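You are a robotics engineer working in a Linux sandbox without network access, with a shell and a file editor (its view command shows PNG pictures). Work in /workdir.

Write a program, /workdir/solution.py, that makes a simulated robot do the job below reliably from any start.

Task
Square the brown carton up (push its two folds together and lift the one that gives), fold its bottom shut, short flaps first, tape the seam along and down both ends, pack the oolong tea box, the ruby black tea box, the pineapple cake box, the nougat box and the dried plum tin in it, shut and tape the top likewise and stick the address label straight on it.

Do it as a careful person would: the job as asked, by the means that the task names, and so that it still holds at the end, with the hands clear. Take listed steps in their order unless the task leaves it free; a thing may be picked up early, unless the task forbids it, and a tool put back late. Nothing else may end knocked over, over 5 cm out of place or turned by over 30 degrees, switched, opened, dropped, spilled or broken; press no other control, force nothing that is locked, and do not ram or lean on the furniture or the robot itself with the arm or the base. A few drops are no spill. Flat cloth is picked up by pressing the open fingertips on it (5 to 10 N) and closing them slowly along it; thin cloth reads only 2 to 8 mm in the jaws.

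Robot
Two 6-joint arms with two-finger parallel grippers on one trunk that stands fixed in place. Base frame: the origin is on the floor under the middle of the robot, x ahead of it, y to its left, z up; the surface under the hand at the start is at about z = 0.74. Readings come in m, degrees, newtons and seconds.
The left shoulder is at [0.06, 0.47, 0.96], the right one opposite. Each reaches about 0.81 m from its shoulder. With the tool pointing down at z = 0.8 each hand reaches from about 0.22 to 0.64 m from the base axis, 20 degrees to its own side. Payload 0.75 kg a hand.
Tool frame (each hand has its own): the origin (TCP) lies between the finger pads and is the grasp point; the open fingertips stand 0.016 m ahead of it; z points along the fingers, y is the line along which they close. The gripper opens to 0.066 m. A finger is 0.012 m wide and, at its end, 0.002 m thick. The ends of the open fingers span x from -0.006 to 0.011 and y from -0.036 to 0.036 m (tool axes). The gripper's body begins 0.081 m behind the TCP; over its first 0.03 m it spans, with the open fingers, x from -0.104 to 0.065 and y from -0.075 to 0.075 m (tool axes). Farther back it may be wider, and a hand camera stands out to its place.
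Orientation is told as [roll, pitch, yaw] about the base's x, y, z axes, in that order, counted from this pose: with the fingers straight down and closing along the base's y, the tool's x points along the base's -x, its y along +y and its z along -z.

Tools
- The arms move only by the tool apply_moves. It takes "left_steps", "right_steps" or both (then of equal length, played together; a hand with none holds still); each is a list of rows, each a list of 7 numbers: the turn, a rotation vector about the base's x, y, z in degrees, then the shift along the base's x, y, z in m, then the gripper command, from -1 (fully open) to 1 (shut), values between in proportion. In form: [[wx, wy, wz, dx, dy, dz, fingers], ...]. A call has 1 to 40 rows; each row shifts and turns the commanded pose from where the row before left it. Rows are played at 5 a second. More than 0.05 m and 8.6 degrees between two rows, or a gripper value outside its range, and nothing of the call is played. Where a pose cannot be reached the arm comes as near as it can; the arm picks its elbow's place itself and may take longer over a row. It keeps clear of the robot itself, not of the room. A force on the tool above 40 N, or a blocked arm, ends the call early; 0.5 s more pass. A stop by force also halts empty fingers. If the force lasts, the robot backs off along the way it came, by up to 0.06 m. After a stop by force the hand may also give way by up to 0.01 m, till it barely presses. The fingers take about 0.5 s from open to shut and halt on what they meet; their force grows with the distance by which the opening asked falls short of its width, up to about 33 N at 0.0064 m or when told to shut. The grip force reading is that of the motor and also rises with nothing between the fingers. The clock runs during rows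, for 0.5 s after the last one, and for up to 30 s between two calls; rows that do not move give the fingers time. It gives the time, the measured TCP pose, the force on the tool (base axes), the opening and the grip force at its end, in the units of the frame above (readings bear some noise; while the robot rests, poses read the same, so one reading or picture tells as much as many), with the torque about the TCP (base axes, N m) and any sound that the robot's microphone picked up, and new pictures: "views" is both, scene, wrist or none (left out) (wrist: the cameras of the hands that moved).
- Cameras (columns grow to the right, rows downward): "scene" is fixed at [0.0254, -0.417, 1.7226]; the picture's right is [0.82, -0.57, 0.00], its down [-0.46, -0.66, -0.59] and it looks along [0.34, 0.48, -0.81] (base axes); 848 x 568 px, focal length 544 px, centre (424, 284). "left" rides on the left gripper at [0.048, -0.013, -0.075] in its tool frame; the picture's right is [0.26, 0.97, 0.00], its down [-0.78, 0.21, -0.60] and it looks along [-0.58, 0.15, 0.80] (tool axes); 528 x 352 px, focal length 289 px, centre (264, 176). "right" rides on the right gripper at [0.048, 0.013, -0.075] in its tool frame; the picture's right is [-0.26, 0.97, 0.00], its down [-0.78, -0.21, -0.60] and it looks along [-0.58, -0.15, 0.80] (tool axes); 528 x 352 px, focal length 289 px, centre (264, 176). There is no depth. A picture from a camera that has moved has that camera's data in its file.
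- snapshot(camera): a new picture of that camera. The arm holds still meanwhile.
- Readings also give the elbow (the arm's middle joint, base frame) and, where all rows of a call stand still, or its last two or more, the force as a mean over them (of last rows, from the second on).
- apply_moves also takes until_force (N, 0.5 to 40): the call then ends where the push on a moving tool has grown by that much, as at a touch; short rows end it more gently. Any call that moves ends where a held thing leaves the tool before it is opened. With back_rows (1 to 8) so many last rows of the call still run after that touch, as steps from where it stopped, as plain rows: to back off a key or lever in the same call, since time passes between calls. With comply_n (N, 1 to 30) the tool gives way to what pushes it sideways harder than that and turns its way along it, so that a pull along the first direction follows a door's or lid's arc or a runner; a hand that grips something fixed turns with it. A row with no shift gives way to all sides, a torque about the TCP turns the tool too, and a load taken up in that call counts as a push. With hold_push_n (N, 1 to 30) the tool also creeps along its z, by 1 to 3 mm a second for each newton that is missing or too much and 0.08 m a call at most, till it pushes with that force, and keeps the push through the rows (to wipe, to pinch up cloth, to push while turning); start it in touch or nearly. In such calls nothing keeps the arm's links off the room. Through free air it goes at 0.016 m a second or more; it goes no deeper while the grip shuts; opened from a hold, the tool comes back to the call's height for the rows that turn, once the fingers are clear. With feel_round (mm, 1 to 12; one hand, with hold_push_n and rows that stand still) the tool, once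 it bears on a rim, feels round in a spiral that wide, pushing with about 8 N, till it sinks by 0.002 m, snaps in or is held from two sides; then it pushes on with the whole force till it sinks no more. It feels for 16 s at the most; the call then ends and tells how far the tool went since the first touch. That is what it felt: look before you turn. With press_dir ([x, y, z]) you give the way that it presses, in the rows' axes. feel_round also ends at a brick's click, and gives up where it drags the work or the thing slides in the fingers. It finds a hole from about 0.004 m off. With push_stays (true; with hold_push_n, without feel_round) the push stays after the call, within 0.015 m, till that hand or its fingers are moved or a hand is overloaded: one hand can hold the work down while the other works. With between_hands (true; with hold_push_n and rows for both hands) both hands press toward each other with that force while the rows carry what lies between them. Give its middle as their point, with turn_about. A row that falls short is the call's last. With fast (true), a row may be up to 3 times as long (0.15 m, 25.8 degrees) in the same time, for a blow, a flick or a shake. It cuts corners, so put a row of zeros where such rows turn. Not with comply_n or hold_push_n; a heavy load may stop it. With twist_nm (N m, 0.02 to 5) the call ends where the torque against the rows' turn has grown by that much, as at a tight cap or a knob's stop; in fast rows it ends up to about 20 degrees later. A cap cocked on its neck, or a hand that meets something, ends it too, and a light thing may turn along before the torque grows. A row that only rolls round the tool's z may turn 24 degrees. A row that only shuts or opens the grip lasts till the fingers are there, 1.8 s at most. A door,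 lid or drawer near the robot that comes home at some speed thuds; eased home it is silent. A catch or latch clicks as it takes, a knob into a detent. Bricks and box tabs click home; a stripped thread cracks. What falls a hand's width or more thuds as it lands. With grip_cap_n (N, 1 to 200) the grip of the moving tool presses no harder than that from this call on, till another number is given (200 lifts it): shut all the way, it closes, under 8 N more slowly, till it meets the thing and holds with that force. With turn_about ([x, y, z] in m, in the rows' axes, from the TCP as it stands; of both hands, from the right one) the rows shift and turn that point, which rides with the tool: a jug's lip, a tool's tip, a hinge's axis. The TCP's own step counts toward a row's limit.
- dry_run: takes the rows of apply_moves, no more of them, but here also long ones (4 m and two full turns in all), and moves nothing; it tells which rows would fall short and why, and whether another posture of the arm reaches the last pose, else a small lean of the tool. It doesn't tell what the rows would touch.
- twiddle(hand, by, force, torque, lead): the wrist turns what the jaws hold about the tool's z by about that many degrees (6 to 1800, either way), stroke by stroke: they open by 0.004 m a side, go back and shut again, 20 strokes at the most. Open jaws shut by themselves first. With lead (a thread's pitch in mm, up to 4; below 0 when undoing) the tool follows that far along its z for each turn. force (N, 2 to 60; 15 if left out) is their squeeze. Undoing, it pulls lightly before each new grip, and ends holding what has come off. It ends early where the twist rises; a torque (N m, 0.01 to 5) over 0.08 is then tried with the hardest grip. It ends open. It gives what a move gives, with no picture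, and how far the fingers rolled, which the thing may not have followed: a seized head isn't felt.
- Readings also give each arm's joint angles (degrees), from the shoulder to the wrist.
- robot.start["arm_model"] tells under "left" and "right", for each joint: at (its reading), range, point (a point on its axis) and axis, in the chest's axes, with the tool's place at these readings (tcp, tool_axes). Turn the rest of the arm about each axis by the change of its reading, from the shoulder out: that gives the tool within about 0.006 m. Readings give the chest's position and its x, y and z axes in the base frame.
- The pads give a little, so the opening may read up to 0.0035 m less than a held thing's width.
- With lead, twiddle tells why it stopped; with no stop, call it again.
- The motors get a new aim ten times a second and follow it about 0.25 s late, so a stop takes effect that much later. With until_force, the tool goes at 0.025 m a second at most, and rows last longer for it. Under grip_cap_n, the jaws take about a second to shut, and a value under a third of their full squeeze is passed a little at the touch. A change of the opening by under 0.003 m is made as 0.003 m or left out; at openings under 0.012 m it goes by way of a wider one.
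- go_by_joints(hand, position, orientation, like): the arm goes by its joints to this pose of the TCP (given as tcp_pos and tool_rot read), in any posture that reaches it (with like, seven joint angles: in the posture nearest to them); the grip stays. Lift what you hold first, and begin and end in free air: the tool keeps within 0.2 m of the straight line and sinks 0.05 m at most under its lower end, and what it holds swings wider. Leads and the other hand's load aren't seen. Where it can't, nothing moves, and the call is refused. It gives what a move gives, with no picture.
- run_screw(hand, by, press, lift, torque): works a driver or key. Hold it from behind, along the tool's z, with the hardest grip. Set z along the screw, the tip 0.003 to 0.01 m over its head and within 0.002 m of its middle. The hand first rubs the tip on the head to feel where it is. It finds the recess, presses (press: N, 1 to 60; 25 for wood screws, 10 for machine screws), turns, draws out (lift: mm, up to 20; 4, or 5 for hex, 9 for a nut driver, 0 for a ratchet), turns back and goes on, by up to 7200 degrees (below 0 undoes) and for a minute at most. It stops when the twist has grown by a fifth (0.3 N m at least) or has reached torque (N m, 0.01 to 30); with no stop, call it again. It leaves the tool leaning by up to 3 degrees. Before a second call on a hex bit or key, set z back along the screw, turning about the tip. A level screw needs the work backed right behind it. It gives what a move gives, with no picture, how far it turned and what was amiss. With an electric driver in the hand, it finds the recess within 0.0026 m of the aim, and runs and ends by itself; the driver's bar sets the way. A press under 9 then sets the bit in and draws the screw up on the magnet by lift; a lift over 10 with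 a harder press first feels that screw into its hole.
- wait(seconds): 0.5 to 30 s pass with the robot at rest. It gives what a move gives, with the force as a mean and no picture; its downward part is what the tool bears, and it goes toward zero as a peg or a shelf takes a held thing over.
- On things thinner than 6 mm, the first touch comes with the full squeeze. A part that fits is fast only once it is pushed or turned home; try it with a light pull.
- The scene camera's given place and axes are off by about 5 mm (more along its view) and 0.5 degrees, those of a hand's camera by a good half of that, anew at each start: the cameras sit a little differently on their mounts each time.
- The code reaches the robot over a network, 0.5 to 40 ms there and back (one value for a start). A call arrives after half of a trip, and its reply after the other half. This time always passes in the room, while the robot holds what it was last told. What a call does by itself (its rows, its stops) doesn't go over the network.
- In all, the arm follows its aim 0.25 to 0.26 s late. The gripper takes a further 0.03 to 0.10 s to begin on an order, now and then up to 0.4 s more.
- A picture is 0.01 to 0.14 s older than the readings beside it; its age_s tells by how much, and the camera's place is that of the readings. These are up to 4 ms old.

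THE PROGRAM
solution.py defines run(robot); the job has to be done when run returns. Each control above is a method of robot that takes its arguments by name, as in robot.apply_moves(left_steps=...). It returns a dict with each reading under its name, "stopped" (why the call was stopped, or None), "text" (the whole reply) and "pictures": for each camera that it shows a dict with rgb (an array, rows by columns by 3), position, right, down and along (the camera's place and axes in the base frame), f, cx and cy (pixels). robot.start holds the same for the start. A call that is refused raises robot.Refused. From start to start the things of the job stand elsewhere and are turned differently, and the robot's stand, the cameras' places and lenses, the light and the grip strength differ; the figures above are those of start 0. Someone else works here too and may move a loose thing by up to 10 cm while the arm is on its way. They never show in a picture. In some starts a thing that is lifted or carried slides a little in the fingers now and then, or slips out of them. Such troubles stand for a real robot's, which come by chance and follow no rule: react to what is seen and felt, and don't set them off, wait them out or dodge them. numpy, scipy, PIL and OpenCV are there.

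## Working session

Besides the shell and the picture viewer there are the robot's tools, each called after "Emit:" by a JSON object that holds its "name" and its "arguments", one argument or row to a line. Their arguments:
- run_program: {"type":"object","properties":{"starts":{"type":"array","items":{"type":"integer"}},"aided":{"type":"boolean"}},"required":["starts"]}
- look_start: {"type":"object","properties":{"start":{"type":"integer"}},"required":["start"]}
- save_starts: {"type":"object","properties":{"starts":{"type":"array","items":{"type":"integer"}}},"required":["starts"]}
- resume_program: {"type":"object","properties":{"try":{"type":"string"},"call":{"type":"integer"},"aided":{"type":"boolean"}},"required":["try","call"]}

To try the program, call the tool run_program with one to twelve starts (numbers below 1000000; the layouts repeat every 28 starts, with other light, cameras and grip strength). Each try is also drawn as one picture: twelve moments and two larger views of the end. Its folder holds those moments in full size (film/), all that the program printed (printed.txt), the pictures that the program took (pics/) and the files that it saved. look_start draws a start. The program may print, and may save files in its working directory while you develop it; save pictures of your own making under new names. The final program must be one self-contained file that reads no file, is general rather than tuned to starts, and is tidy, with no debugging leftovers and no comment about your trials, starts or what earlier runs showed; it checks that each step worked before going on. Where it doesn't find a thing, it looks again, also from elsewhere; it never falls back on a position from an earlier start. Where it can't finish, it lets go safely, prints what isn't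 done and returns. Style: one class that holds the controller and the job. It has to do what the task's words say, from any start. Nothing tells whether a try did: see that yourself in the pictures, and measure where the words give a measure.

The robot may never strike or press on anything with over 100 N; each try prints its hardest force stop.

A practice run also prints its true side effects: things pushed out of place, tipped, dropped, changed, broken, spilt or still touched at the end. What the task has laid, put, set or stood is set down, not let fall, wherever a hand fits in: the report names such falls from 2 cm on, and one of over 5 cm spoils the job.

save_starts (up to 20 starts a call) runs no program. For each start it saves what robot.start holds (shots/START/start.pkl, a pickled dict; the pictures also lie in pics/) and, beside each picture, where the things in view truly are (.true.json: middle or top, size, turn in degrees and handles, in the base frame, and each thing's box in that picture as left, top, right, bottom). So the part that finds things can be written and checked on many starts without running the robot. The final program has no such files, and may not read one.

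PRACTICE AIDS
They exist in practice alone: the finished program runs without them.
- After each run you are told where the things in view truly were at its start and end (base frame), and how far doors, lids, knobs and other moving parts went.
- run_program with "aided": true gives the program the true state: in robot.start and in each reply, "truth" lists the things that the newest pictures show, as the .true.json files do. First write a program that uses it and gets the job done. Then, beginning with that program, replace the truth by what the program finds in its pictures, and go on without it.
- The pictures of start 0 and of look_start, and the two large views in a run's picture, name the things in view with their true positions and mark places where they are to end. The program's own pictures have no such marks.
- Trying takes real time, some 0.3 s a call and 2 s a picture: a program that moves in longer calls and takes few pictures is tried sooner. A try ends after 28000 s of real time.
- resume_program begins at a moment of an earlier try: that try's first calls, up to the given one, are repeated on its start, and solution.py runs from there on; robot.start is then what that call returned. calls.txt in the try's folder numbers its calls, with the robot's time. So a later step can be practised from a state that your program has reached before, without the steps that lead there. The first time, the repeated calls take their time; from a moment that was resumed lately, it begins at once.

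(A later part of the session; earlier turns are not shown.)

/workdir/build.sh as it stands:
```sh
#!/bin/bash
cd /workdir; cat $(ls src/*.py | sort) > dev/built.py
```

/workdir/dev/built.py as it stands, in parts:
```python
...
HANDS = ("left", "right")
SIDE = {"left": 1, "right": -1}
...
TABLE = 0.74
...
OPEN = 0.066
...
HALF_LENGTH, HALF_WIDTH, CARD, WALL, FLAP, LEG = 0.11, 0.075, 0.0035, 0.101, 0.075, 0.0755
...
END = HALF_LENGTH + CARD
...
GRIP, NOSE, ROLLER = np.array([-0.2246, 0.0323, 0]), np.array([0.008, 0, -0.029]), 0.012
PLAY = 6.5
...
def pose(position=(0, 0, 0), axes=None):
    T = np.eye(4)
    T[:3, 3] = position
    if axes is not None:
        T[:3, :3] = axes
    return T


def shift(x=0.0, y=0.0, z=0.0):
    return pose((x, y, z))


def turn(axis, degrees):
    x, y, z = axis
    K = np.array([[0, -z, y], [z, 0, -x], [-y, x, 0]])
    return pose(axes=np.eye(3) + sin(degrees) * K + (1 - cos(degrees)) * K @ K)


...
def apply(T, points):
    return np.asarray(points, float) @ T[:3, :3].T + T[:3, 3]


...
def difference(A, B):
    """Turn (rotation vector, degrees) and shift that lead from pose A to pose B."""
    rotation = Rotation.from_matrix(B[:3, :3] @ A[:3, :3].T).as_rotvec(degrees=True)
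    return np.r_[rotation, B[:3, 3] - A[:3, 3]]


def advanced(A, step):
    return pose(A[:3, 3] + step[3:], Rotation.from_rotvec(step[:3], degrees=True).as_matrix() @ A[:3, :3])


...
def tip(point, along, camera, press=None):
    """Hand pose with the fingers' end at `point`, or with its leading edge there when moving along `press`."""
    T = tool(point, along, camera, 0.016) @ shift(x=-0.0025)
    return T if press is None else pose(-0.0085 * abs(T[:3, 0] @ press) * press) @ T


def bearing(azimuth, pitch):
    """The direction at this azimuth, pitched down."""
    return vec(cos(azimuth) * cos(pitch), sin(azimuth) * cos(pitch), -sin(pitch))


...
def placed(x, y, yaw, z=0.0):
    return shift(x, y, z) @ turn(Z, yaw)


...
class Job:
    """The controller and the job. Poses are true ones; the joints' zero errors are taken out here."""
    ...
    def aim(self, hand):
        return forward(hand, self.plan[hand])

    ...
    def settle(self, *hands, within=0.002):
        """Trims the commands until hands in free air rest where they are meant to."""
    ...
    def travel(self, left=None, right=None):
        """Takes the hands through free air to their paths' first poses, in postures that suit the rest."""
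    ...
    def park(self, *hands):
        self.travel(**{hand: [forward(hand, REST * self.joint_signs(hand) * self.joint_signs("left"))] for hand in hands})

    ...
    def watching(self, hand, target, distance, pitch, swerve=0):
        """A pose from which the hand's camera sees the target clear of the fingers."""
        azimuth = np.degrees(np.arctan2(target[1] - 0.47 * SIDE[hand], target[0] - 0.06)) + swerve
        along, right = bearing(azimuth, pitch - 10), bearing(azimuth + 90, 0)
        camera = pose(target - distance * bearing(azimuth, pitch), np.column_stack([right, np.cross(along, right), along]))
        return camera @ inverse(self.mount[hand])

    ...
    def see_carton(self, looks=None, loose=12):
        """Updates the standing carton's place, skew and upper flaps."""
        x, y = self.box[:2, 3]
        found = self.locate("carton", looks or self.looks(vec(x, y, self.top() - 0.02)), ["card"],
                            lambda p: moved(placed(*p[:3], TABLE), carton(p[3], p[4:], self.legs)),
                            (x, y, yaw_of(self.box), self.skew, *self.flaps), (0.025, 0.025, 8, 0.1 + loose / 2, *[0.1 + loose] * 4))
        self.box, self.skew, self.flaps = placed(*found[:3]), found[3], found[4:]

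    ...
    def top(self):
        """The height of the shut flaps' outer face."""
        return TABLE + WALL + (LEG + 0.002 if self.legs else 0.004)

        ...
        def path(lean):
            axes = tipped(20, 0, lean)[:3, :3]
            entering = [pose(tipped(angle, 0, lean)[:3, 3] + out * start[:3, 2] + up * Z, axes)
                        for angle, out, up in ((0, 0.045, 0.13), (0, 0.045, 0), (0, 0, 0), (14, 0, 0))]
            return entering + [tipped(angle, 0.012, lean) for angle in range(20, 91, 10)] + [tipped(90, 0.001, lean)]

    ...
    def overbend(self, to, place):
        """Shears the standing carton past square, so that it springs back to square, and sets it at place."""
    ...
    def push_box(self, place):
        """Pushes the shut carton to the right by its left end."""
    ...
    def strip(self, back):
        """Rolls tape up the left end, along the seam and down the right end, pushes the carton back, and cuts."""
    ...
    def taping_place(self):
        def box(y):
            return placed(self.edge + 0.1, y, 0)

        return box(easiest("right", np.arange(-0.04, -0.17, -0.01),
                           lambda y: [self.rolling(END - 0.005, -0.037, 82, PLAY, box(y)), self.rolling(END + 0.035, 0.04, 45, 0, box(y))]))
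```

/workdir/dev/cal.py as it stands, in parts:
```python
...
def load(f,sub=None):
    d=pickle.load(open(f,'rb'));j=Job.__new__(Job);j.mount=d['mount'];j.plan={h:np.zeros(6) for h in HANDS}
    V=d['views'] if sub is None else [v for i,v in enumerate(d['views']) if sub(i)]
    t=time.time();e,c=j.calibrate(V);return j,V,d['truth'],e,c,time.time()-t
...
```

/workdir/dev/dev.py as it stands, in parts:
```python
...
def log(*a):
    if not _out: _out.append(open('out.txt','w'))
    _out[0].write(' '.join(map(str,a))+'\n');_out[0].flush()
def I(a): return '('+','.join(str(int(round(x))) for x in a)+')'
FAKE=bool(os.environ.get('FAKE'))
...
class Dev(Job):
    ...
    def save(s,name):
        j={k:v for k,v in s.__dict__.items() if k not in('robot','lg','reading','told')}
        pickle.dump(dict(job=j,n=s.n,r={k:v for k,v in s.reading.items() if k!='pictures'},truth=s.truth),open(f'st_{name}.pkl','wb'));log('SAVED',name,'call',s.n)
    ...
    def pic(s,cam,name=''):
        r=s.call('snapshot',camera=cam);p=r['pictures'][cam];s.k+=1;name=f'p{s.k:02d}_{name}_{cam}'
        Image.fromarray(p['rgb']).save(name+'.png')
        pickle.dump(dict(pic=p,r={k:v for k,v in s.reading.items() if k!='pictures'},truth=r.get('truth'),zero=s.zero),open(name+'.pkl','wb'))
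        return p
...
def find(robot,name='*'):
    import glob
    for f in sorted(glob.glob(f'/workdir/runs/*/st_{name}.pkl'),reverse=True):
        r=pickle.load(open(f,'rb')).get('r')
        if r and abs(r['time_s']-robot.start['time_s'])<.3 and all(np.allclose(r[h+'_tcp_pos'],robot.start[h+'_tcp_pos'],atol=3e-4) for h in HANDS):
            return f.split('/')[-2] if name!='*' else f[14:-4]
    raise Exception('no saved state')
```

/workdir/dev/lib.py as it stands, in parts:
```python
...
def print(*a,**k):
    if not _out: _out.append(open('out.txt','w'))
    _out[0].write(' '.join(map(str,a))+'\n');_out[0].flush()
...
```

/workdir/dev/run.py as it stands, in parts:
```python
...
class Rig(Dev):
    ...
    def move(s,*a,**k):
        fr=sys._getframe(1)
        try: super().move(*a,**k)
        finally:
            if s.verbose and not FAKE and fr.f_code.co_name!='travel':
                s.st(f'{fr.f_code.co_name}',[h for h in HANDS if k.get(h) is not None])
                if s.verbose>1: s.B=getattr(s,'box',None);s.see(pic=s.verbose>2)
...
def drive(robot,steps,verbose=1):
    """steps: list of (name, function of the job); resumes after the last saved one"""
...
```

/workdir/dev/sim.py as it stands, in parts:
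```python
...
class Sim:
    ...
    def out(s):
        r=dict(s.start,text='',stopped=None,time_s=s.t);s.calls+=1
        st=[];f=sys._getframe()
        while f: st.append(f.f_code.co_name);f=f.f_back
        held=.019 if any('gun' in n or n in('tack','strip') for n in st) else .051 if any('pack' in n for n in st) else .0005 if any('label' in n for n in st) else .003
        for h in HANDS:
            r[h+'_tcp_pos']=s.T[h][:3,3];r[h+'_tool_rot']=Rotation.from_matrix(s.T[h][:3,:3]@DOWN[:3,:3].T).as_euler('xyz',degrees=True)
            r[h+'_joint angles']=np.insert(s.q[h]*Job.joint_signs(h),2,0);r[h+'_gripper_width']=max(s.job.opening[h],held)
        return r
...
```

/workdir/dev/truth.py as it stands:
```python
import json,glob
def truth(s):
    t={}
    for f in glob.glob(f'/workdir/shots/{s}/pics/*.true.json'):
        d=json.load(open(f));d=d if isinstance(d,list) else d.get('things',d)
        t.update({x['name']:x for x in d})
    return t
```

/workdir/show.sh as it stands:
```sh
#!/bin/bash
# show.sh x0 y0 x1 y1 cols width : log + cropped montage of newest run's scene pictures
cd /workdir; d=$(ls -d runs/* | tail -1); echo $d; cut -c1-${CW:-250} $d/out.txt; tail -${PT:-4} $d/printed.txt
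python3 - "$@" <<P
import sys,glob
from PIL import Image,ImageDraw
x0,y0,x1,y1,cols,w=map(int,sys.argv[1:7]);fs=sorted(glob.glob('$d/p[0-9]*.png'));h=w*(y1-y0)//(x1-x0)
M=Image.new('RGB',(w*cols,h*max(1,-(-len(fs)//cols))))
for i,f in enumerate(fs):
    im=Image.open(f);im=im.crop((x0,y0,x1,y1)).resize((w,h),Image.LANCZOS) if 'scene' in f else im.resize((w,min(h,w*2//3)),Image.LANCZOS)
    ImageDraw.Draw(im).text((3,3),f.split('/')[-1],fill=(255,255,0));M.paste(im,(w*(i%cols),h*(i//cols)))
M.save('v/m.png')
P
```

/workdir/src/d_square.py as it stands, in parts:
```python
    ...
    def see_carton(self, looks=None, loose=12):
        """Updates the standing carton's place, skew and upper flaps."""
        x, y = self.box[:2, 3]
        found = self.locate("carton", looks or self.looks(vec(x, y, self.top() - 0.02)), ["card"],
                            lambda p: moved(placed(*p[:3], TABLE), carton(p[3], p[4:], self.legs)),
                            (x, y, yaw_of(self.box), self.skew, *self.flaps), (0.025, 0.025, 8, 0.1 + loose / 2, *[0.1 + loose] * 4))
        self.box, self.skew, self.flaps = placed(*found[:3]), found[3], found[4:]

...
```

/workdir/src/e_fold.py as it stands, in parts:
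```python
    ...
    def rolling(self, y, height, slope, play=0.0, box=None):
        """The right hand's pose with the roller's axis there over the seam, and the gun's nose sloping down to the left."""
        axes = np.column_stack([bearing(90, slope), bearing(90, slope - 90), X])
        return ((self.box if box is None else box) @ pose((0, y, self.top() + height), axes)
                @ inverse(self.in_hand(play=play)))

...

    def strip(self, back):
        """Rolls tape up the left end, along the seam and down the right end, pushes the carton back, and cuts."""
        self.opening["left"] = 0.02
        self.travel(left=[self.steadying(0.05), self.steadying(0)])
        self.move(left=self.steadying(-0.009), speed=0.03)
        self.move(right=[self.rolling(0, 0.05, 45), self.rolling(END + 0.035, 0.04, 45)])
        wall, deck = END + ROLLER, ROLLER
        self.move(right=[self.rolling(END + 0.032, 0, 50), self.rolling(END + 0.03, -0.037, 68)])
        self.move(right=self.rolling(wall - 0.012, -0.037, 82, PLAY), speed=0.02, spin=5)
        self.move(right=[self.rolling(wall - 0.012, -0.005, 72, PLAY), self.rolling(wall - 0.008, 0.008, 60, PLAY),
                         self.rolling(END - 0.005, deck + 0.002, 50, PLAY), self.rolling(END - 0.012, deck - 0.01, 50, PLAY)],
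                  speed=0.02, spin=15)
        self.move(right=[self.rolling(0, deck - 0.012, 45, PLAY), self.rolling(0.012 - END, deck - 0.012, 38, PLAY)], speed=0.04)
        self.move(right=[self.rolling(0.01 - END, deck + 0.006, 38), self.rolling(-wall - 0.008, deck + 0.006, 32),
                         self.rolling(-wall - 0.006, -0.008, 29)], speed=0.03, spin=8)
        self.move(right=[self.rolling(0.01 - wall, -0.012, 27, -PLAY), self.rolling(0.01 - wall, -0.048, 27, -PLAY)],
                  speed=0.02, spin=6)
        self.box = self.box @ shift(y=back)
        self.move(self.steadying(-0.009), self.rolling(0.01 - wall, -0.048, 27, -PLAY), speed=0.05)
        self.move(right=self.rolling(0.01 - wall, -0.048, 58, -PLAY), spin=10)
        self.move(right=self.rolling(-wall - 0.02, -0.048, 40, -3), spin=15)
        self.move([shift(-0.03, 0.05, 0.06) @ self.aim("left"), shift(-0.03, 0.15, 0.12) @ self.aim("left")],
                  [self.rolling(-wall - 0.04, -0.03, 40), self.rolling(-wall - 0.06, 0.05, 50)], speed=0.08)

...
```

```bash
cd /workdir && python3 -c "
import sys;sys.path.insert(0,'dev')
from truth import *
t=truth(0)
for k,v in t.items(): print(k,{a:b for a,b in v.items() if a!='name'})
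"; cat runs/049_start0/out.txt | cut -c1-200 | head -70
```

```text
brown carton {'centre': [0.47, 0.155, 0.742], 'size': [0.22, 0.101, 0.004], 'yaw': -90.0, 'tilt': 0, 'foot_top_z': [0.74, 0.743], 'box': [20, 53, 158, 154]}
oolong tea box {'centre': [0.555, 0.452, 0.766], 'size': [0.052, 0.09, 0.038], 'yaw': -92.0, 'tilt': 0, 'foot_top_z': [0.747, 0.785], 'box': [248, 173, 299, 236]}
brown carton inside {'top': [0.425, 0.155, 0.818], 'size': [0.208, 0.138], 'yaw': -90.0}
ruby black tea box {'centre': [0.551, 0.358, 0.766], 'size': [0.052, 0.09, 0.038], 'yaw': -92.0, 'tilt': 0, 'foot_top_z': [0.747, 0.785], 'box': [189, 157, 237, 224]}
pineapple cake box {'centre': [0.442, 0.456, 0.764], 'size': [0.052, 0.068, 0.034], 'yaw': -92.0, 'tilt': 0, 'foot_top_z': [0.747, 0.781], 'box': [272, 113, 329, 177]}
nougat box {'centre': [0.438, 0.362, 0.764], 'size': [0.052, 0.068, 0.034], 'yaw': -92.0, 'tilt': 0, 'foot_top_z': [0.747, 0.781], 'box': [203, 92, 257, 160]}
dried plum tin {'centre': [0.343, 0.413, 0.766], 'size': [0.055, 0.055, 0.038], 'yaw': -92.0, 'tilt': 0, 'foot_top_z': [0.747, 0.785], 'box': [265, 33, 318, 95]}
address label {'centre': [0.419, -0.387, 0.815], 'size': [0.076, 0.114, 0.0], 'yaw': -91.0, 'tilt': 0, 'foot_top_z': [0.814, 0.816]}
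label feeder {'centre': [0.445, -0.388, 0.777], 'size': [0.12, 0.118, 0.075], 'yaw': -91.0, 'tilt': 0, 'foot_top_z': [0.74, 0.815]}
white parts board {'centre': [0.455, 0.409, 0.743], 'size': [0.19, 0.31, 0.007], 'yaw': -92.0, 'tilt': 0, 'foot_top_z': [0.74, 0.747], 'box': [180, 0, 381, 226]}
brown carton left bottom flap {'centre': [0.385, 0.19, 0.748], 'handles': [[0.355, 0.166, 0.749]], 'moves': 'turns', 'axis': [0.0, -1.0, 0.03], 'pivot': [0.423, 0.19, 0.748], 'now': 0.0, 'shut_open': [90.0, 0.0], 'box': [11, 0, 157, 80]}
brown carton front bottom flap {'centre': [0.381, 0.155, 0.742], 'handles': [[0.351, 0.191, 0.742]], 'moves': 'turns', 'axis': [0.0, 1.0, 0.0], 'pivot': [0.419, 0.155, 0.742], 'now': 0.0, 'shut_open': [90.0, 0.0], 'box': [8, 0, 158, 79]}
brown carton left wall {'centre': [0.47, 0.19, 0.748], 'moves': 'turns', 'axis': [-1.0, 0.0, 0.0], 'pivot': [0.47, 0.115, 0.749], 'now': 2.0, 'shut_open': [90.0, 0.0], 'box': [23, 59, 157, 153]}
red tape gun {'centre': [0.492, -0.218, 0.769], 'size': [0.307, 0.125, 0.058], 'yaw': 3.0, 'tilt': 0, 'foot_top_z': [0.74, 0.798], 'handles': [[0.4, -0.241, 0.769]]}
brown carton left top flap {'centre': [0.555, 0.19, 0.748], 'handles': [[0.585, 0.19, 0.748]], 'moves': 'turns', 'axis': [0.0, 1.0, -0.03], 'pivot': [0.517, 0.19, 0.748], 'now': 0.0, 'shut_open': [90.0, 0.0], 'box': [118, 149, 152, 191]}
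brown carton front top flap {'centre': [0.559, 0.155, 0.742], 'handles': [[0.589, 0.155, 0.742]], 'moves': 'turns', 'axis': [0.0, -1.0, 0.0], 'pivot': [0.521, 0.155, 0.742], 'now': 0.0, 'shut_open': [90.0, 0.0], 'box': [48, 153, 153, 191]}
       carton(430,36,792,-94,90) Ktf=-57 ftf=-56 lbf=90 ltf=-55 rtf=-54 
[340] 558s reach by joints l:(556,452,929) e(1,0,0) r(0,0,0) F(-5,0,-1) w0 
       rbf=90 
[343] 561s down l:(554,454,780) e(-1,2,1) r(0,0,0) F(1,0,2) w66 
[344] 562s grip l:(553,453,779) e(-2,1,0) r(0,0,0) F(-1,0,4) w50 
32.4
       tea(557,458,923,-93,0) 
[347] 569s carry l:(339,6,932) e(-1,0,-3) r(0,0,0) F(-4,5,-2) w50 
       Kbf=90 fbf=90 tea(341,0,919,175,17) 
[349] 572s in l:(381,-11,786) e(-1,1,1) r(0,0,0) F(-1,2,4) w50 
       tea(382,-15,773,175,17) 
       tea(384,-16,766,177,0) 
[353] 577s out l:(343,5,936) e(3,-1,0) r(0,0,0) F(0,1,-4) w59 
[355] 581s reach l:(551,358,929) e(0,0,0) r(0,0,0) F(-6,2,-1) w66 
[359] 584s down l:(550,357,778) e(-1,-1,-1) r(0,0,0) F(2,0,2) w66 
[360] 586s grip l:(550,356,776) e(-1,-2,-3) r(0,0,0) F(0,1,6) w50 
19.8
       tea(552,361,928,-92,0) 
[363] 592s carry l:(346,91,935) e(0,0,-1) r(0,0,0) F(-3,6,-3) w50 
       tea(347,101,925,-4,17) 
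[365] 595s in l:(388,89,783) e(-1,1,-2) r(0,0,0) F(-5,6,7) w50 
       tea(388,101,773,-4,17) 
       tea(390,101,766,-4,0) 
[369] 600s out l:(346,89,934) e(0,-2,-2) r(0,0,0) F(0,0,-3) w59 
[371] 604s reach l:(443,457,923) e(1,1,-2) r(0,0,0) F(-4,-1,0) w66 
[374] 607s down l:(441,457,774) e(-1,1,-1) r(0,0,0) F(2,0,2) w66 
[375] 608s grip l:(441,456,772) e(-1,0,-3) r(0,0,0) F(-2,0,3) w50 
11.0
       cake(444,459,926,-92,0) 
[378] 615s carry l:(357,3,930) e(-3,-2,-1) r(0,0,0) F(-7,7,-3) w50 
       cake(353,-1,921,176,17) 
[380] 619s in l:(312,-27,781) e(-3,-1,0) r(0,0,0) F(1,1,7) w50 
       tea(388,-18,766,174,0) cake(309,-31,771,176,17) tea(388,101,766,-3,0) 
       carton(426,35,792,-94,90) tea(393,-19,766,174,0) cake(309,-32,764,179,0) tea(386,101,766,-3,0) 
[384] 624s out l:(358,5,930) e(-2,1,-2) r(0,0,1) F(-6,7,-2) w59 
[386] 628s reach l:(438,361,922) e(0,-1,-3) r(0,0,0) F(6,-1,0) w66 
[390] 632s down l:(437,362,772) e(-1,0,-3) r(0,0,0) F(1,0,3) w66 
[391] 633s grip l:(438,362,771) e(0,0,-4) r(0,0,0) F(1,0,4) w50 
16.0
       nougat(439,366,926,-91,0) 
[394] 639s carry l:(356,44,928) e(-2,-1,-4) r(0,0,0) F(-5,6,-2) w50 
       nougat(353,41,920,176,17) 
[396] 642s in l:(313,43,783) e(-3,-5,2) r(-1,0,-1) F(-1,-1,7) w50 
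       nougat(309,40,775,176,17) tea(385,100,768,-3,4) 
       carton(421,39,792,-93,90) nougat(306,43,762,176,3) tea(389,-15,766,177,0) cake(306,-30,764,-180,0) tea(390,103,766,2,0) 
[400] 647s out l:(356,46,927) e(-1,0,-5) r(0,0,0) F(-5,5,-1) w58 
       tea(388,104,766,2,0) 
[402] 651s reach l:(343,410,928) e(0,-3,-1) r(0,0,0) F(4,-2,1) w66 
[406] 654s down l:(343,412,778) e(0,-1,-1) r(0,0,0) F(1,0,2) w66 
[407] 656s grip l:(343,412,777) e(0,-1,-2) r(0,0,0) F(0,1,5) w54 
33.0
       tin(345,415,928,-92,1) 
[410] 661s carry l:(357,95,932) e(1,1,-3) r(0,0,0) F(-5,7,-3) w54 
       tin(353,106,920,-3,17) 
[412] 665s in l:(316,117,785) e(-2,-2,1) r(0,0,0) F(3,-2,5) w54 
       tin(311,127,773,-3,17) 
       carton(418,40,792,-92,90) tin(310,127,766,-3,0) nougat(304,43,762,176,3) tea(387,-14,766,178,0) cake(304,-29,764,-179,0) tea(392,104,766,0,0) 
[416] 670s out l:(356,94,935) e(0,-1,-1) r(0,0,0) F(-6,8,-1) w63 
[418] 672s away l:(357,294,965) e(1,0,0) r(0,0,0) F(6,-4,1) w63 
SAVED packed call 419
```

View /workdir/start0/pics/000_scene.png

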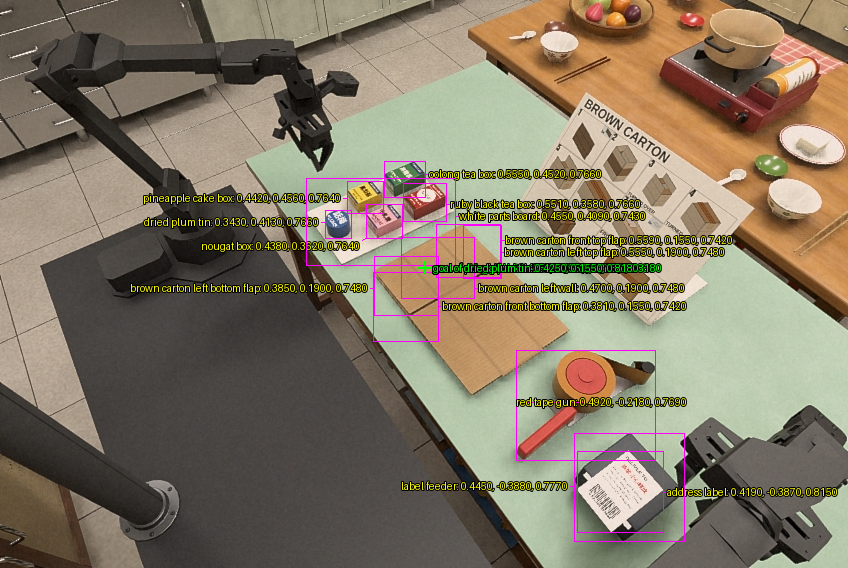

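```bash
cd /workdir && cat > src/f_pack.py <<'E'

    # ------------------------------------------------------------------ the job: packing

    @staticmethod
    def clamping(hand, middle, angle, gap):
        """The pose with one fingertip at an end of the carton, which is turned by the angle about its long axis."""
        side = SIDE[hand]
        T = turn(Z, 42 * side) @ tip((0, 0, 0), -side * Y, Z)
        return middle @ turn(Y, 50 + angle) @ shift(y=side * (END + gap)) @ pose(0.012 * T[:3, 1] * np.sign(T[1, 1] * side)) @ T

    def quarter_turn(self, before, after, place):
        """Turns the carton between two fingertips, which are so high above the table before and after."""
        step = difference(self.box, place)
        stops = [(self.box @ shift(z=TABLE + before), 0, gap) for gap in (0.02, -0.01)]
        stops += [(advanced(self.box, step * angle / 90) @ shift(z=TABLE + 0.155), angle, -0.01) for angle in range(0, 91, 10)]
        stops += [(place @ shift(z=TABLE + after - 0.002), 90, gap) for gap in (-0.01, 0.02)]
        paths = {hand: [self.clamping(hand, *stop) for stop in stops] for hand in HANDS}
        if self.opening["left"] == self.opening["right"] == 0.02:
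            self.move(**{hand: [self.clamping(hand, self.box @ shift(z=TABLE + 0.11), angle, 0.025) for angle in range(90, -1, -15)]
                         for hand in HANDS})
        else:
            self.opening.update(left=0.02, right=0.02)
            self.travel(**{hand: [self.clamping(hand, stops[2][0] @ shift(z=0.035), 0, 0.04), *paths[hand]] for hand in HANDS})
        self.move(**{hand: paths[hand][0] for hand in HANDS})
        self.settle(*HANDS)
        self.move(**{hand: paths[hand][1] for hand in HANDS}, speed=0.03)
        self.move(**{hand: paths[hand][2:-1] for hand in HANDS}, speed=0.06, spin=25)
        self.move(**{hand: paths[hand][-1] for hand in HANDS}, speed=0.05)
        self.box = place

    def turn_over(self, place):
        self.quarter_turn(0.108, 0.0785, self.box)
        self.quarter_turn(0.0785, 0.0705, place)
        self.move(**{hand: self.clamping(hand, place @ shift(z=TABLE + 0.23), 90, 0.04) for hand in HANDS})
        self.legs, self.flaps = False, np.zeros(4)
        self.see_carton(loose=20)

    def spread_flaps(self):
        """Bends the top flaps outward, out of the hand's way."""
        sweep = [(0.03, 0.12), (0.03, 0.058), (-0.02, 0.05), (-0.045, 0.025), (-0.052, -0.012), (-0.055, 0.04), (-0.055, 0.12)]
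        for across, half, opening, pitch in ((Y, HALF_LENGTH, OPEN, 62), (X, HALF_WIDTH, 0, 45)):
            paths = {hand: [self.box @ tip(SIDE[hand] * (half - inward) * across + (self.top() + height) * Z,
                                           bearing(-90 * SIDE[hand], pitch), -Z) for inward, height in sweep] for hand in HANDS}
            self.opening.update(left=opening, right=opening)
            self.travel(**paths)
            self.move(**{hand: paths[hand][1:5] for hand in HANDS}, speed=0.06, dwell=8)
            self.move(**{hand: paths[hand][5:] for hand in HANDS})
        self.move(**{hand: shift(y=0.15 * SIDE[hand]) @ self.aim(hand) for hand in HANDS})
        self.flaps = np.full(4, -55.0)
        self.see_carton(loose=20)

    def packing_place(self):
        return placed(self.edge + 0.09, np.clip(0.06, self.lane - 0.07, self.lane + 0.04), 0)
E
./build.sh
sed -i "s/n in('tack','strip')/n in('tack','strip','push_box','tape')/" dev/sim.py
cat > solution.py <<'E'
import sys; sys.path.insert(0,'/workdir/dev')
from run import *
def run(robot):
    place=Job.folding_place
    def push(b):
        p=b.taping_place();log('# place',I(p[:2,3]*1000));b.push_box(p)
    def ends(b):
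        if FAKE: return
        b.see_carton()
        for h in HANDS:
            t=apply(b.box,(0,SIDE[h]*END,b.top()-.02))
            b.travel(**{h:[b.watching(h,t,.25,38)]});b.pic(h)
        b.park(*HANDS)
    drive(robot,[('ready',Job.get_ready),('opened',Job.open_out),('stood',Job.stand_up),('square',lambda b:b.overbend(143,place(b))),
      ('short',Job.fold_short_flaps),('folded',Job.fold_long_flaps),('gun',Job.take_gun),('tack',Job.tack),('pushed',push),('strip',lambda b:b.strip(place(b)[1,3]-b.box[1,3])),('gunback',Rig.put_gun_back),
      ('ends',ends),('turned',lambda b:b.turn_over(b.packing_place())),('spread',Job.spread_flaps)],dict(turned=2,spread=2))
E
python3 dev/sim.py
```

```text
0 (0.47, 0.155, 0) 393s 139 calls {} [] 4 swings 
1 (0.42, 0.205, 0) 400s 143 calls {} [] 4 swings 
2 (0.47, 0.205, 1) 396s 139 calls {} [] 4 swings 
3 (0.52, 0.155, 0) 397s 140 calls {} [] 6 swings 
4 (0.52, 0.155, 1) 398s 140 calls {} [] 6 swings 
5 (0.42, 0.055, 1) 393s 139 calls {} [] 4 swings 
6 (0.47, 0.005, 0) 390s 138 calls {} [] 4 swings 
7 (0.47, 0.005, 1) 390s 138 calls {} [] 4 swings 
8 (0.42, 0.105, 0) 394s 139 calls {} [] 4 swings 
```

Emit:
{"name": "resume_program", "arguments": {
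  "try": "072_start0",
  "call": 232,
  "aided": true
}}

```text
start 0: the program crashed; ended at 339 s after 0 calls; force stops 0; side effects: none; picture: runs/073_start0/film.png
truly, at the start (base frame, m): brown carton middle [0.47, 0.155, 0.742], turned -90.0 degrees; oolong tea box middle [0.555, 0.452, 0.766], turned -92.0 degrees; brown carton inside top [0.425, 0.155, 0.818], turned -90.0 degrees; ruby black tea box middle [0.551, 0.358, 0.766], turned -92.0 degrees; pineapple cake box middle [0.442, 0.456, 0.764], turned -92.0 degrees; nougat box middle [0.438, 0.362, 0.764], turned -92.0 degrees; dried plum tin middle [0.343, 0.413, 0.766], turned -92.0 degrees; address label middle [0.419, -0.387, 0.815], turned -91.0 degrees; label feeder middle [0.445, -0.388, 0.777], turned -91.0 degrees; white parts board middle [0.455, 0.409, 0.743], turned -92.0 degrees; brown carton left bottom flap middle [0.385, 0.19, 0.748], turned to 0.0 degrees (shut 90.0, open 0.0); brown carton front bottom flap middle [0.381, 0.155, 0.742], turned to 0.0 degrees (shut 90.0, open 0.0); brown carton left wall middle [0.47, 0.19, 0.748], turned to 2.0 degrees (shut 90.0, open 0.0); red tape gun middle [0.492, -0.218, 0.769], turned 3.0 degrees; brown carton left top flap middle [0.555, 0.19, 0.748], turned to 0.0 degrees (shut 90.0, open 0.0); brown carton front top flap middle [0.559, 0.155, 0.742], turned to 0.0 degrees (shut 90.0, open 0.0)
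truly, at the end (base frame, m): brown carton middle [0.327, 0.058, 0.866], turned -84.0 degrees; oolong tea box middle [0.555, 0.452, 0.766], turned -92.0 degrees; brown carton inside top [0.403, 0.067, 0.911], turned -84.0 degrees; ruby black tea box middle [0.551, 0.358, 0.766], turned -92.0 degrees; pineapple cake box middle [0.442, 0.456, 0.764], turned -92.0 degrees; nougat box middle [0.438, 0.362, 0.764], turned -92.0 degrees; dried plum tin middle [0.343, 0.413, 0.766], turned -92.0 degrees; address label middle [0.419, -0.387, 0.815], turned -91.0 degrees; red tape gun middle [0.484, -0.22, 0.769], turned 4.0 degrees; label feeder middle [0.445, -0.388, 0.777], turned -91.0 degrees; brown carton right wall middle [0.416, -0.043, 0.866], turned to 91.1 degrees (shut 90.0, open 0.0); brown carton left bottom flap middle [0.396, 0.141, 0.913], turned to 90.0 degrees (shut 90.0, open 0.0); brown carton left wall middle [0.391, 0.179, 0.866], turned to 91.1 degrees (shut 90.0, open 0.0); brown carton right top flap middle [0.415, -0.043, 0.782], turned to -0.0 degrees (shut 90.0, open 0.0); brown carton right bottom flap middle [0.41, -0.005, 0.913], turned to 90.0 degrees (shut 90.0, open 0.0); brown carton front bottom flap middle [0.365, 0.062, 0.917], turned to 90.3 degrees (shut 90.0, open 0.0)
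truly, parts that move: brown carton left bottom flap turns from 90 (shut) to 0 (open) degrees: 0 at the start, 0 to 90 on the way, 90 at the end; brown carton front bottom flap turns from 90 (shut) to 0 (open) degrees: 0 at the start, 0 to 90.3 on the way, 90.3 at the end; brown carton left wall turns from 90 (shut) to 0 (open) degrees: 2 at the start, 2 to 91.2 on the way, 91.1 at the end; brown carton left top flap turns from 90 (shut) to 0 (open) degrees: 0 at the start, 0 to 0 on the way, 0 at the end; brown carton front top flap turns from 90 (shut) to 0 (open) degrees: 0 at the start, 0 to 1.9 on the way, 0.2 at the end; brown carton back bottom flap turns from 90 (shut) to 0 (open) degrees: 90.3 at the start, 90.2 to 90.3 on the way, 90.2 at the end; brown carton back wall turns from 90 (shut) to 0 (open) degrees: 88.8 at the start, 88.8 to 88.9 on the way, 88.9 at the end; brown carton right bottom flap turns from 90 (shut) to 0 (open) degrees: 90 at the start, 90 to 90 on the way, 90 at the end
Traceback (most recent call last):
  File "solution.py", line 14, in run
    drive(robot,[('ready',Job.get_ready),('opened',Job.open_out),('stood',Job.stand_up),('square',lambda b:b.overbend(143,place(b))),
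    ~~~~~^^^^^^^^^^^^^^^^^^^^^^^^^^^^^^^^^^^^^^^^^^^^^^^^^^^^^^^^^^^^^^^^^^^^^^^^^^^^^^^^^^^^^^^^^^^^^^^^^^^^^^^^^^^^^^^^^^^^^^^^^^^^
  File "/workdir/dev/run.py", line 48, in drive
    f=find(robot);b=Rig(robot,f);name=f.split('/st_')[1];done=[n for n,_ in steps].index(name)
  File "/workdir/dev/dev.py", line 106, in find
    raise Exception('no saved state')
Exception: no saved state
```

```bash
cd /workdir && tail -5 runs/072_start0/calls.txt; tail -3 runs/073_start0/calls.txt; python3 -c "
import pickle
d=pickle.load(open('runs/072_start0/st_gunback.pkl','rb'));print(d['n'],d['r']['time_s'],d['r']['left_tcp_pos'],d['r']['right_tcp_pos'])"; tail -30 runs/072_start0/log.txt | cut -c1-200
```

```text
228 334.9 s apply_moves
229 334.9 s snapshot
230 336.7 s apply_moves
231 338.6 s apply_moves
232 338.6 s snapshot
230 336.6 s apply_moves
231 338.5 s apply_moves
232 338.5 s snapshot
232 338.6 [0.3201, 0.2669, 1.0483] [0.3938, -0.2393, 0.8735]
right_gripper_width: 0.0659
right_grasp_force: 0.0
right_joint angles: [38.2, 26.4, 0.0, 115.0, -13.6, 30.5, 44.2]
right_elbow: [0.207, -0.355, 1.202]
right joints allow a turn about the tool's z of: [130.0, -220.0]
chest position: [-0.0, -0.0003, 0.9601]
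chest axes: [[1.0, 0.0, 0.0], [0.0, 1.0, 0.0], [0.0, 0.0, 1.0]]
--- 231 apply_moves {}
time_s: 338.6
left_tcp_pos: [0.3201, 0.2669, 1.0483]
left_tool_rot: [43.6, -34.1, -95.6]
left_force: [2.0, -0.7, -0.7]
left_wrist_torque: [0.01, 0.06, 0.0]
left_gripper_width: 0.0203
left_grasp_force: 0.0
left_joint angles: [39.7, -34.5, 0.0, 138.5, -7.5, 23.0, -36.5]
left_elbow: [-0.033, 0.547, 1.2411]
right_tcp_pos: [0.3938, -0.2393, 0.8735]
right_tool_rot: [-1.0, -11.3, 5.0]
right_force: [-0.6, -0.9, -2.8]
right_wrist_torque: [0.09, -0.08, 0.0]
right_gripper_width: 0.0659
right_grasp_force: 0.2
right_joint angles: [38.0, 13.2, 0.0, 111.1, -9.4, 47.1, 39.0]
right_elbow: [0.16, -0.3922, 1.238]
right joints allow a turn about the tool's z of: [130.0, -210.0]
chest position: [-0.0, -0.0003, 0.9601]
chest axes: [[1.0, 0.0, 0.0], [0.0, 1.0, 0.0], [0.0, 0.0, 1.0]]
--- 232 snapshot {'camera': 'scene'}
taken
```

```bash
cd /workdir && sed -i "s/<.3 and all(np.allclose(r\[h+'_tcp_pos'\],robot.start\[h+'_tcp_pos'\],atol=3e-4)/<1.5 and all(np.allclose(r[h+'_tcp_pos'],robot.start[h+'_tcp_pos'],atol=5e-3)/" dev/dev.py && grep -n "atol" dev/dev.py
```

```text
104:        if r and abs(r['time_s']-robot.start['time_s'])<1.5 and all(np.allclose(r[h+'_tcp_pos'],robot.start[h+'_tcp_pos'],atol=5e-3) for h in HANDS):
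```

Emit:
{"name": "resume_program", "arguments": {
  "try": "072_start0",
  "call": 232,
  "aided": true
}}

```text
start 0: the program ran to its end; ended at 437 s after 67 calls; force stops 0; side effects: none; picture: runs/074_start0/film.png
truly, at the start (base frame, m): brown carton middle [0.47, 0.155, 0.742], turned -90.0 degrees; oolong tea box middle [0.555, 0.452, 0.766], turned -92.0 degrees; brown carton inside top [0.425, 0.155, 0.818], turned -90.0 degrees; ruby black tea box middle [0.551, 0.358, 0.766], turned -92.0 degrees; pineapple cake box middle [0.442, 0.456, 0.764], turned -92.0 degrees; nougat box middle [0.438, 0.362, 0.764], turned -92.0 degrees; dried plum tin middle [0.343, 0.413, 0.766], turned -92.0 degrees; address label middle [0.419, -0.387, 0.815], turned -91.0 degrees; label feeder middle [0.445, -0.388, 0.777], turned -91.0 degrees; white parts board middle [0.455, 0.409, 0.743], turned -92.0 degrees; brown carton left bottom flap middle [0.385, 0.19, 0.748], turned to 0.0 degrees (shut 90.0, open 0.0); brown carton front bottom flap middle [0.381, 0.155, 0.742], turned to 0.0 degrees (shut 90.0, open 0.0); brown carton left wall middle [0.47, 0.19, 0.748], turned to 2.0 degrees (shut 90.0, open 0.0); red tape gun middle [0.492, -0.218, 0.769], turned 3.0 degrees; brown carton left top flap middle [0.555, 0.19, 0.748], turned to 0.0 degrees (shut 90.0, open 0.0); brown carton front top flap middle [0.559, 0.155, 0.742], turned to 0.0 degrees (shut 90.0, open 0.0)
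truly, at the end (base frame, m): brown carton middle [0.433, 0.059, 0.792], turned -90.0 degrees; oolong tea box middle [0.555, 0.452, 0.766], turned -92.0 degrees; brown carton inside top [0.356, 0.059, 0.748], turned -90.0 degrees; ruby black tea box middle [0.551, 0.358, 0.766], turned -92.0 degrees; pineapple cake box middle [0.442, 0.456, 0.764], turned -92.0 degrees; nougat box middle [0.438, 0.362, 0.764], turned -92.0 degrees; dried plum tin middle [0.343, 0.413, 0.766], turned -92.0 degrees; address label middle [0.419, -0.387, 0.815], turned -91.0 degrees; brown carton right top flap middle [0.354, -0.081, 0.863], turned to -51.1 degrees (shut 90.0, open 0.0); brown carton left top flap middle [0.358, 0.203, 0.862], turned to -53.4 degrees (shut 90.0, open 0.0); brown carton right wall middle [0.355, -0.051, 0.792], turned to 91.1 degrees (shut 90.0, open 0.0); brown carton left wall middle [0.357, 0.173, 0.792], turned to 91.1 degrees (shut 90.0, open 0.0); brown carton back top flap middle [0.248, 0.063, 0.865], turned to -54.3 degrees (shut 90.0, open 0.0); brown carton front top flap middle [0.463, 0.058, 0.867], turned to -51.8 degrees (shut 90.0, open 0.0); red tape gun middle [0.484, -0.22, 0.769], turned 4.0 degrees; label feeder middle [0.445, -0.388, 0.777], turned -91.0 degrees
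truly, parts that move: brown carton left bottom flap turns from 90 (shut) to 0 (open) degrees: 0 at the start, 0 to 90 on the way, 89.9 at the end; brown carton front bottom flap turns from 90 (shut) to 0 (open) degrees: 0 at the start, 0 to 90.3 on the way, 90.2 at the end; brown carton left wall turns from 90 (shut) to 0 (open) degrees: 2 at the start, 2 to 91.1 on the way, 91.1 at the end; brown carton left top flap turns from 90 (shut) to 0 (open) degrees: 0 at the start, -100.1 to 0 on the way, -53.4 at the end; brown carton front top flap turns from 90 (shut) to 0 (open) degrees: 0 at the start, -97.6 to 0.2 on the way, -51.8 at the end; brown carton right wall turns from 90 (shut) to 0 (open) degrees: 91.1 at the start, 91.1 to 91.1 on the way, 91.1 at the end; brown carton right top flap turns from 90 (shut) to 0 (open) degrees: -0 at the start, -96.4 to -0 on the way, -51.1 at the end; brown carton right bottom flap turns from 90 (shut) to 0 (open) degrees: 90 at the start, 89.9 to 90 on the way, 89.9 at the end
```

```bash
cd /workdir && ./show.sh 200 100 700 450 2 600
```

```text
runs/074_start0
   fit1 card n3 (405,64,5,95,97,93,97,90) q0.64 sd(0,1,0,1,6,2,10,12)
       carton(327,58,866,-84,90) Kbf=90 fbf=90 lbf=90 rbf=90 
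SAVED ends call 242
  swing left (-22,-1,141,64,-31,96)
  swing right (36,14,119,-72,-26,-84)
[245] 357s quarter_turn l:(389,217,849) e(0,1,1) r(0,0,0) F(-2,1,3) w20 r:(415,-89,847) e(-1,0,-1) r(0,0,0) F(-2,-2,2) w21 
[247] 359s quarter_turn l:(396,196,847) e(5,9,0) r(0,0,2) F(-6,17,5) w19 r:(421,-68,848) e(8,-8,0) r(0,0,-2) F(-4,-16,6) w20 
       carton(334,57,866,-84,90) 
[249] 367s quarter_turn l:(396,195,819) e(2,8,0) r(0,0,0) F(-8,14,7) w19 r:(425,-68,822) e(9,-9,2) r(0,0,-1) F(-6,-16,6) w20 
       carton(425,67,895,-84,180) 
[251] 368s quarter_turn l:(390,217,821) e(-1,1,1) r(0,0,0) F(5,-2,-3) w20 r:(417,-89,820) e(-1,0,0) r(0,0,0) F(6,3,-5) w21 
[253] 373s quarter_turn l:(387,221,849) e(-1,0,-1) r(0,0,0) F(1,0,2) w20 r:(416,-94,848) e(0,0,-2) r(0,0,0) F(0,0,1) w21 
[255] 374s quarter_turn l:(388,216,819) e(0,-1,0) r(0,0,0) F(-2,1,2) w20 r:(416,-88,818) e(0,1,-1) r(0,0,0) F(-3,-2,2) w21 
[257] 376s quarter_turn l:(396,195,818) e(5,9,0) r(0,0,2) F(-6,14,6) w20 r:(422,-68,816) e(9,-9,-2) r(0,1,-2) F(-4,-15,5) w20 
       carton(430,68,895,-84,180) 
[260] 386s quarter_turn l:(354,193,813) e(2,9,2) r(0,0,0) F(-6,14,8) w19 r:(358,-72,810) e(7,-8,-1) r(-1,0,0) F(-6,-16,5) w20 
       carton(430,63,792,-89,90) 
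[262] 387s quarter_turn l:(351,214,814) e(0,1,2) r(0,0,0) F(5,-2,-4) w20 r:(350,-94,813) e(-1,0,1) r(0,0,0) F(4,4,-3) w21 
[264] 389s turn_over l:(353,233,974) e(1,0,1) r(0,0,0) F(-1,0,-2) w20 r:(351,-114,974) e(-1,-1,1) r(0,0,0) F(1,1,-2) w21 
  swing left (-55,-17,96,0,92,14)
  swing right (61,3,75,0,93,-15)
   fit2 card n3 (358,63,0,89,2,5,1,-2) q0.56 sd(0,1,0,0,1,1,1,1)
SAVED turned call 271
[273] 407s spread_flaps l:(358,229,849) e(1,-2,1) r(0,0,0) F(1,-1,5) w66 r:(358,-103,852) e(0,1,4) r(1,0,0) F(0,2,5) w66 
       carton(428,65,792,-88,90) ltf=-100 rtf=-96 
[275] 409s spread_flaps l:(359,236,979) e(3,2,-1) r(0,0,0) F(0,0,-3) w66 r:(360,-108,979) e(2,-2,-2) r(0,0,0) F(0,-1,-3) w66 
       ltf=-54 rtf=-51 
[278] 417s spread_flaps l:(490,73,855) e(5,-1,9) r(-1,0,0) F(-4,2,6) w0 r:(228,55,850) e(-2,1,4) r(1,0,0) F(0,0,5) w0 
       carton(433,59,792,-90,90) Ktf=-102 ftf=-98 
[280] 419s spread_flaps l:(488,76,978) e(0,3,0) r(0,0,0) F(-2,0,-3) w0 r:(226,52,979) e(-1,-2,1) r(0,0,0) F(0,0,-2) w0 
       Ktf=-54 ftf=-52 
[282] 421s spread_flaps l:(489,222,979) e(1,-2,1) r(0,0,0) F(6,-1,0) w0 r:(227,-95,978) e(0,2,0) r(0,0,0) F(2,4,0) w0 
   fit3 card n3 (359,60,-1,89,-56,-50,-53,-52) q0.39 sd(0,1,0,0,1,1,2,1)
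   fit4 card n3 (359,60,-1,89,-56,-50,-53,-52) q0.39 sd(0,1,0,0,1,1,2,1)
   fit5 card n6 (360,59,-1,89,-57,-51,-56,-51) q0.38 sd(0,0,0,0,1,1,1,1)
   fit6 card n6 (360,59,-1,89,-57,-51,-56,-51) q0.38 sd(0,0,0,0,1,1,1,1)
   fit7 card n9 (359,59,-1,89,-56,-51,-55,-51) q0.35 sd(0,0,0,0,0,1,1,0)
   fit8 card n9 (359,59,-1,89,-56,-51,-55,-52) q0.35 sd(0,0,0,0,0,1,1,0)
FAILED spread Trouble('the carton is not to be seen') line [1125, 738, 706]
```

View /workdir/v/m.png

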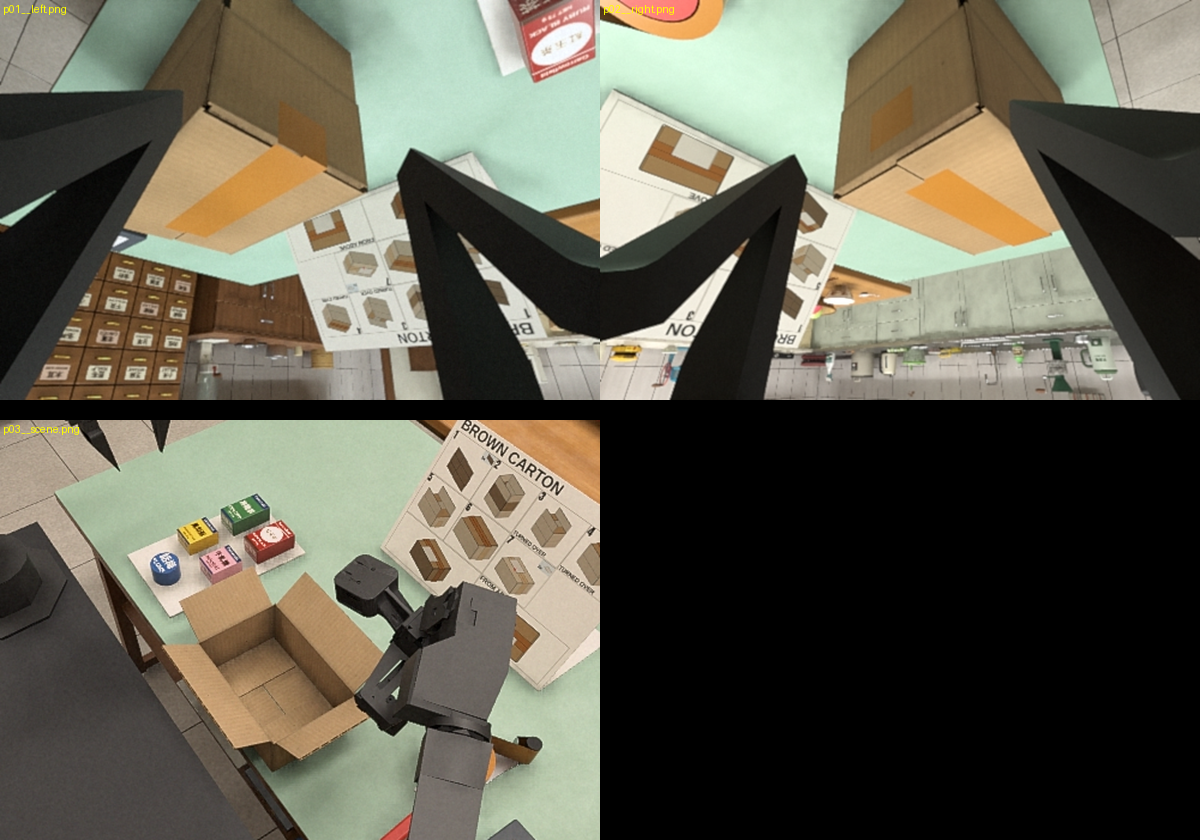

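```bash
cd /workdir && python3 -c "
from PIL import Image
a=Image.open('runs/074_start0/p02__right.png').crop((190,0,430,230)).resize((720,690),Image.LANCZOS)
b=Image.open('runs/074_start0/p01__left.png').crop((100,0,340,230)).resize((720,690),Image.LANCZOS)
M=Image.new('RGB',(1440,690));M.paste(b,(0,0));M.paste(a,(720,0));M.save('v/m.png')"; grep -l "rip" runs/*/out.txt | tr '\n' ' '
```

```text
runs/015_start0/out.txt runs/017_start0/out.txt runs/022_start0/out.txt runs/023_start0/out.txt runs/031_start0/out.txt runs/032_start0/out.txt runs/033_start0/out.txt runs/034_start0/out.txt runs/037_start0/out.txt runs/038_start0/out.txt runs/040_start0/out.txt runs/041_start0/out.txt runs/042_start0/out.txt runs/045_start0/out.txt runs/048_start0/out.txt runs/049_start0/out.txt runs/052_start0/out.txt runs/053_start0/out.txt runs/054_start0/out.txt runs/055_start0/out.txt runs/072_start0/out.txt 
```

View /workdir/v/m.png

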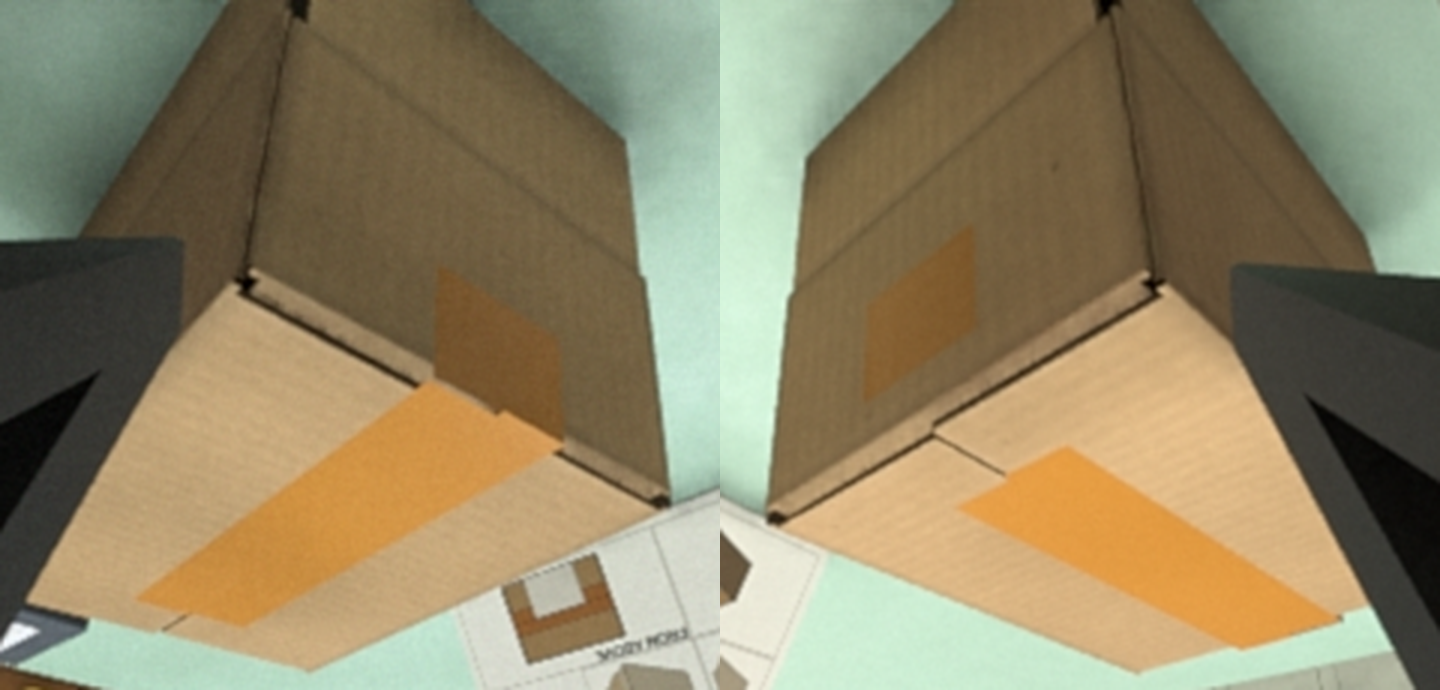

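```bash
cd /workdir && python3 - <<'E'
s=open('src/e_fold.py').read()
a=s.index("        self.move(right=[self.rolling(0, deck - 0.012, 45, PLAY)");b=s.index("        self.box = self.box @ shift(y=back)")
s=s[:a]+'''        self.move(right=[self.rolling(0, deck - 0.012, 42, PLAY), self.rolling(0.03 - END, deck - 0.008, 29, PLAY)], speed=0.04)

    def strip_off(self, back):
        wall, deck = END + ROLLER, ROLLER
        self.move(right=self.rolling(-END, deck - 0.004, 27, PLAY), speed=0.02)
        self.move(right=self.rolling(-END - 0.01, deck - 0.004, 27, PLAY), speed=0.02)
        self.move(right=self.rolling(-END - 0.02, deck - 0.004, 27, PLAY), speed=0.02)
        self.move(right=self.rolling(-wall - 0.004, -0.003, 27), speed=0.02)
        self.move(right=self.rolling(0.01 - wall, -0.018, 27, -PLAY), speed=0.02, spin=6)
        self.move(right=self.rolling(0.01 - wall, -0.048, 27, -PLAY), speed=0.02, spin=6)
'''+s[b:]
s=s.replace('def strip(self, back):','def strip(self):')
open('src/e_fold.py','w').write(s)
s=open('src/d_square.py').read()
s=s.replace("*[0.1 + loose] * 4))\n","*[0.1 + loose] * 4),\n                            least=0.3 if min(self.flaps) < -20 else 0.45)\n")
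open('src/d_square.py','w').write(s)
s=open('solution.py').read()
s=s.replace("('strip',lambda b:b.strip(place(b)[1,3]-b.box[1,3]))","('stripon',Job.strip),('strip',lambda b:b.strip_off(place(b)[1,3]-b.box[1,3]))").replace(",('turned',lambda b:b.turn_over(b.packing_place())),('spread',Job.spread_flaps)],dict(turned=2,spread=2))","],dict(stripon=2,strip=2))")
open('solution.py','w').write(s)
E
./build.sh; sed -i "s/'strip','push_box'/'strip','strip_off','push_box'/" dev/sim.py; python3 dev/sim.py 0 1 6
```

```text
0 (0.47, 0.155, 0) 320s 118 calls {} [] 0 swings []
1 (0.42, 0.205, 0) 327s 122 calls {} [] 0 swings []
6 (0.47, 0.005, 0) 318s 118 calls {} [] 0 swings []
```

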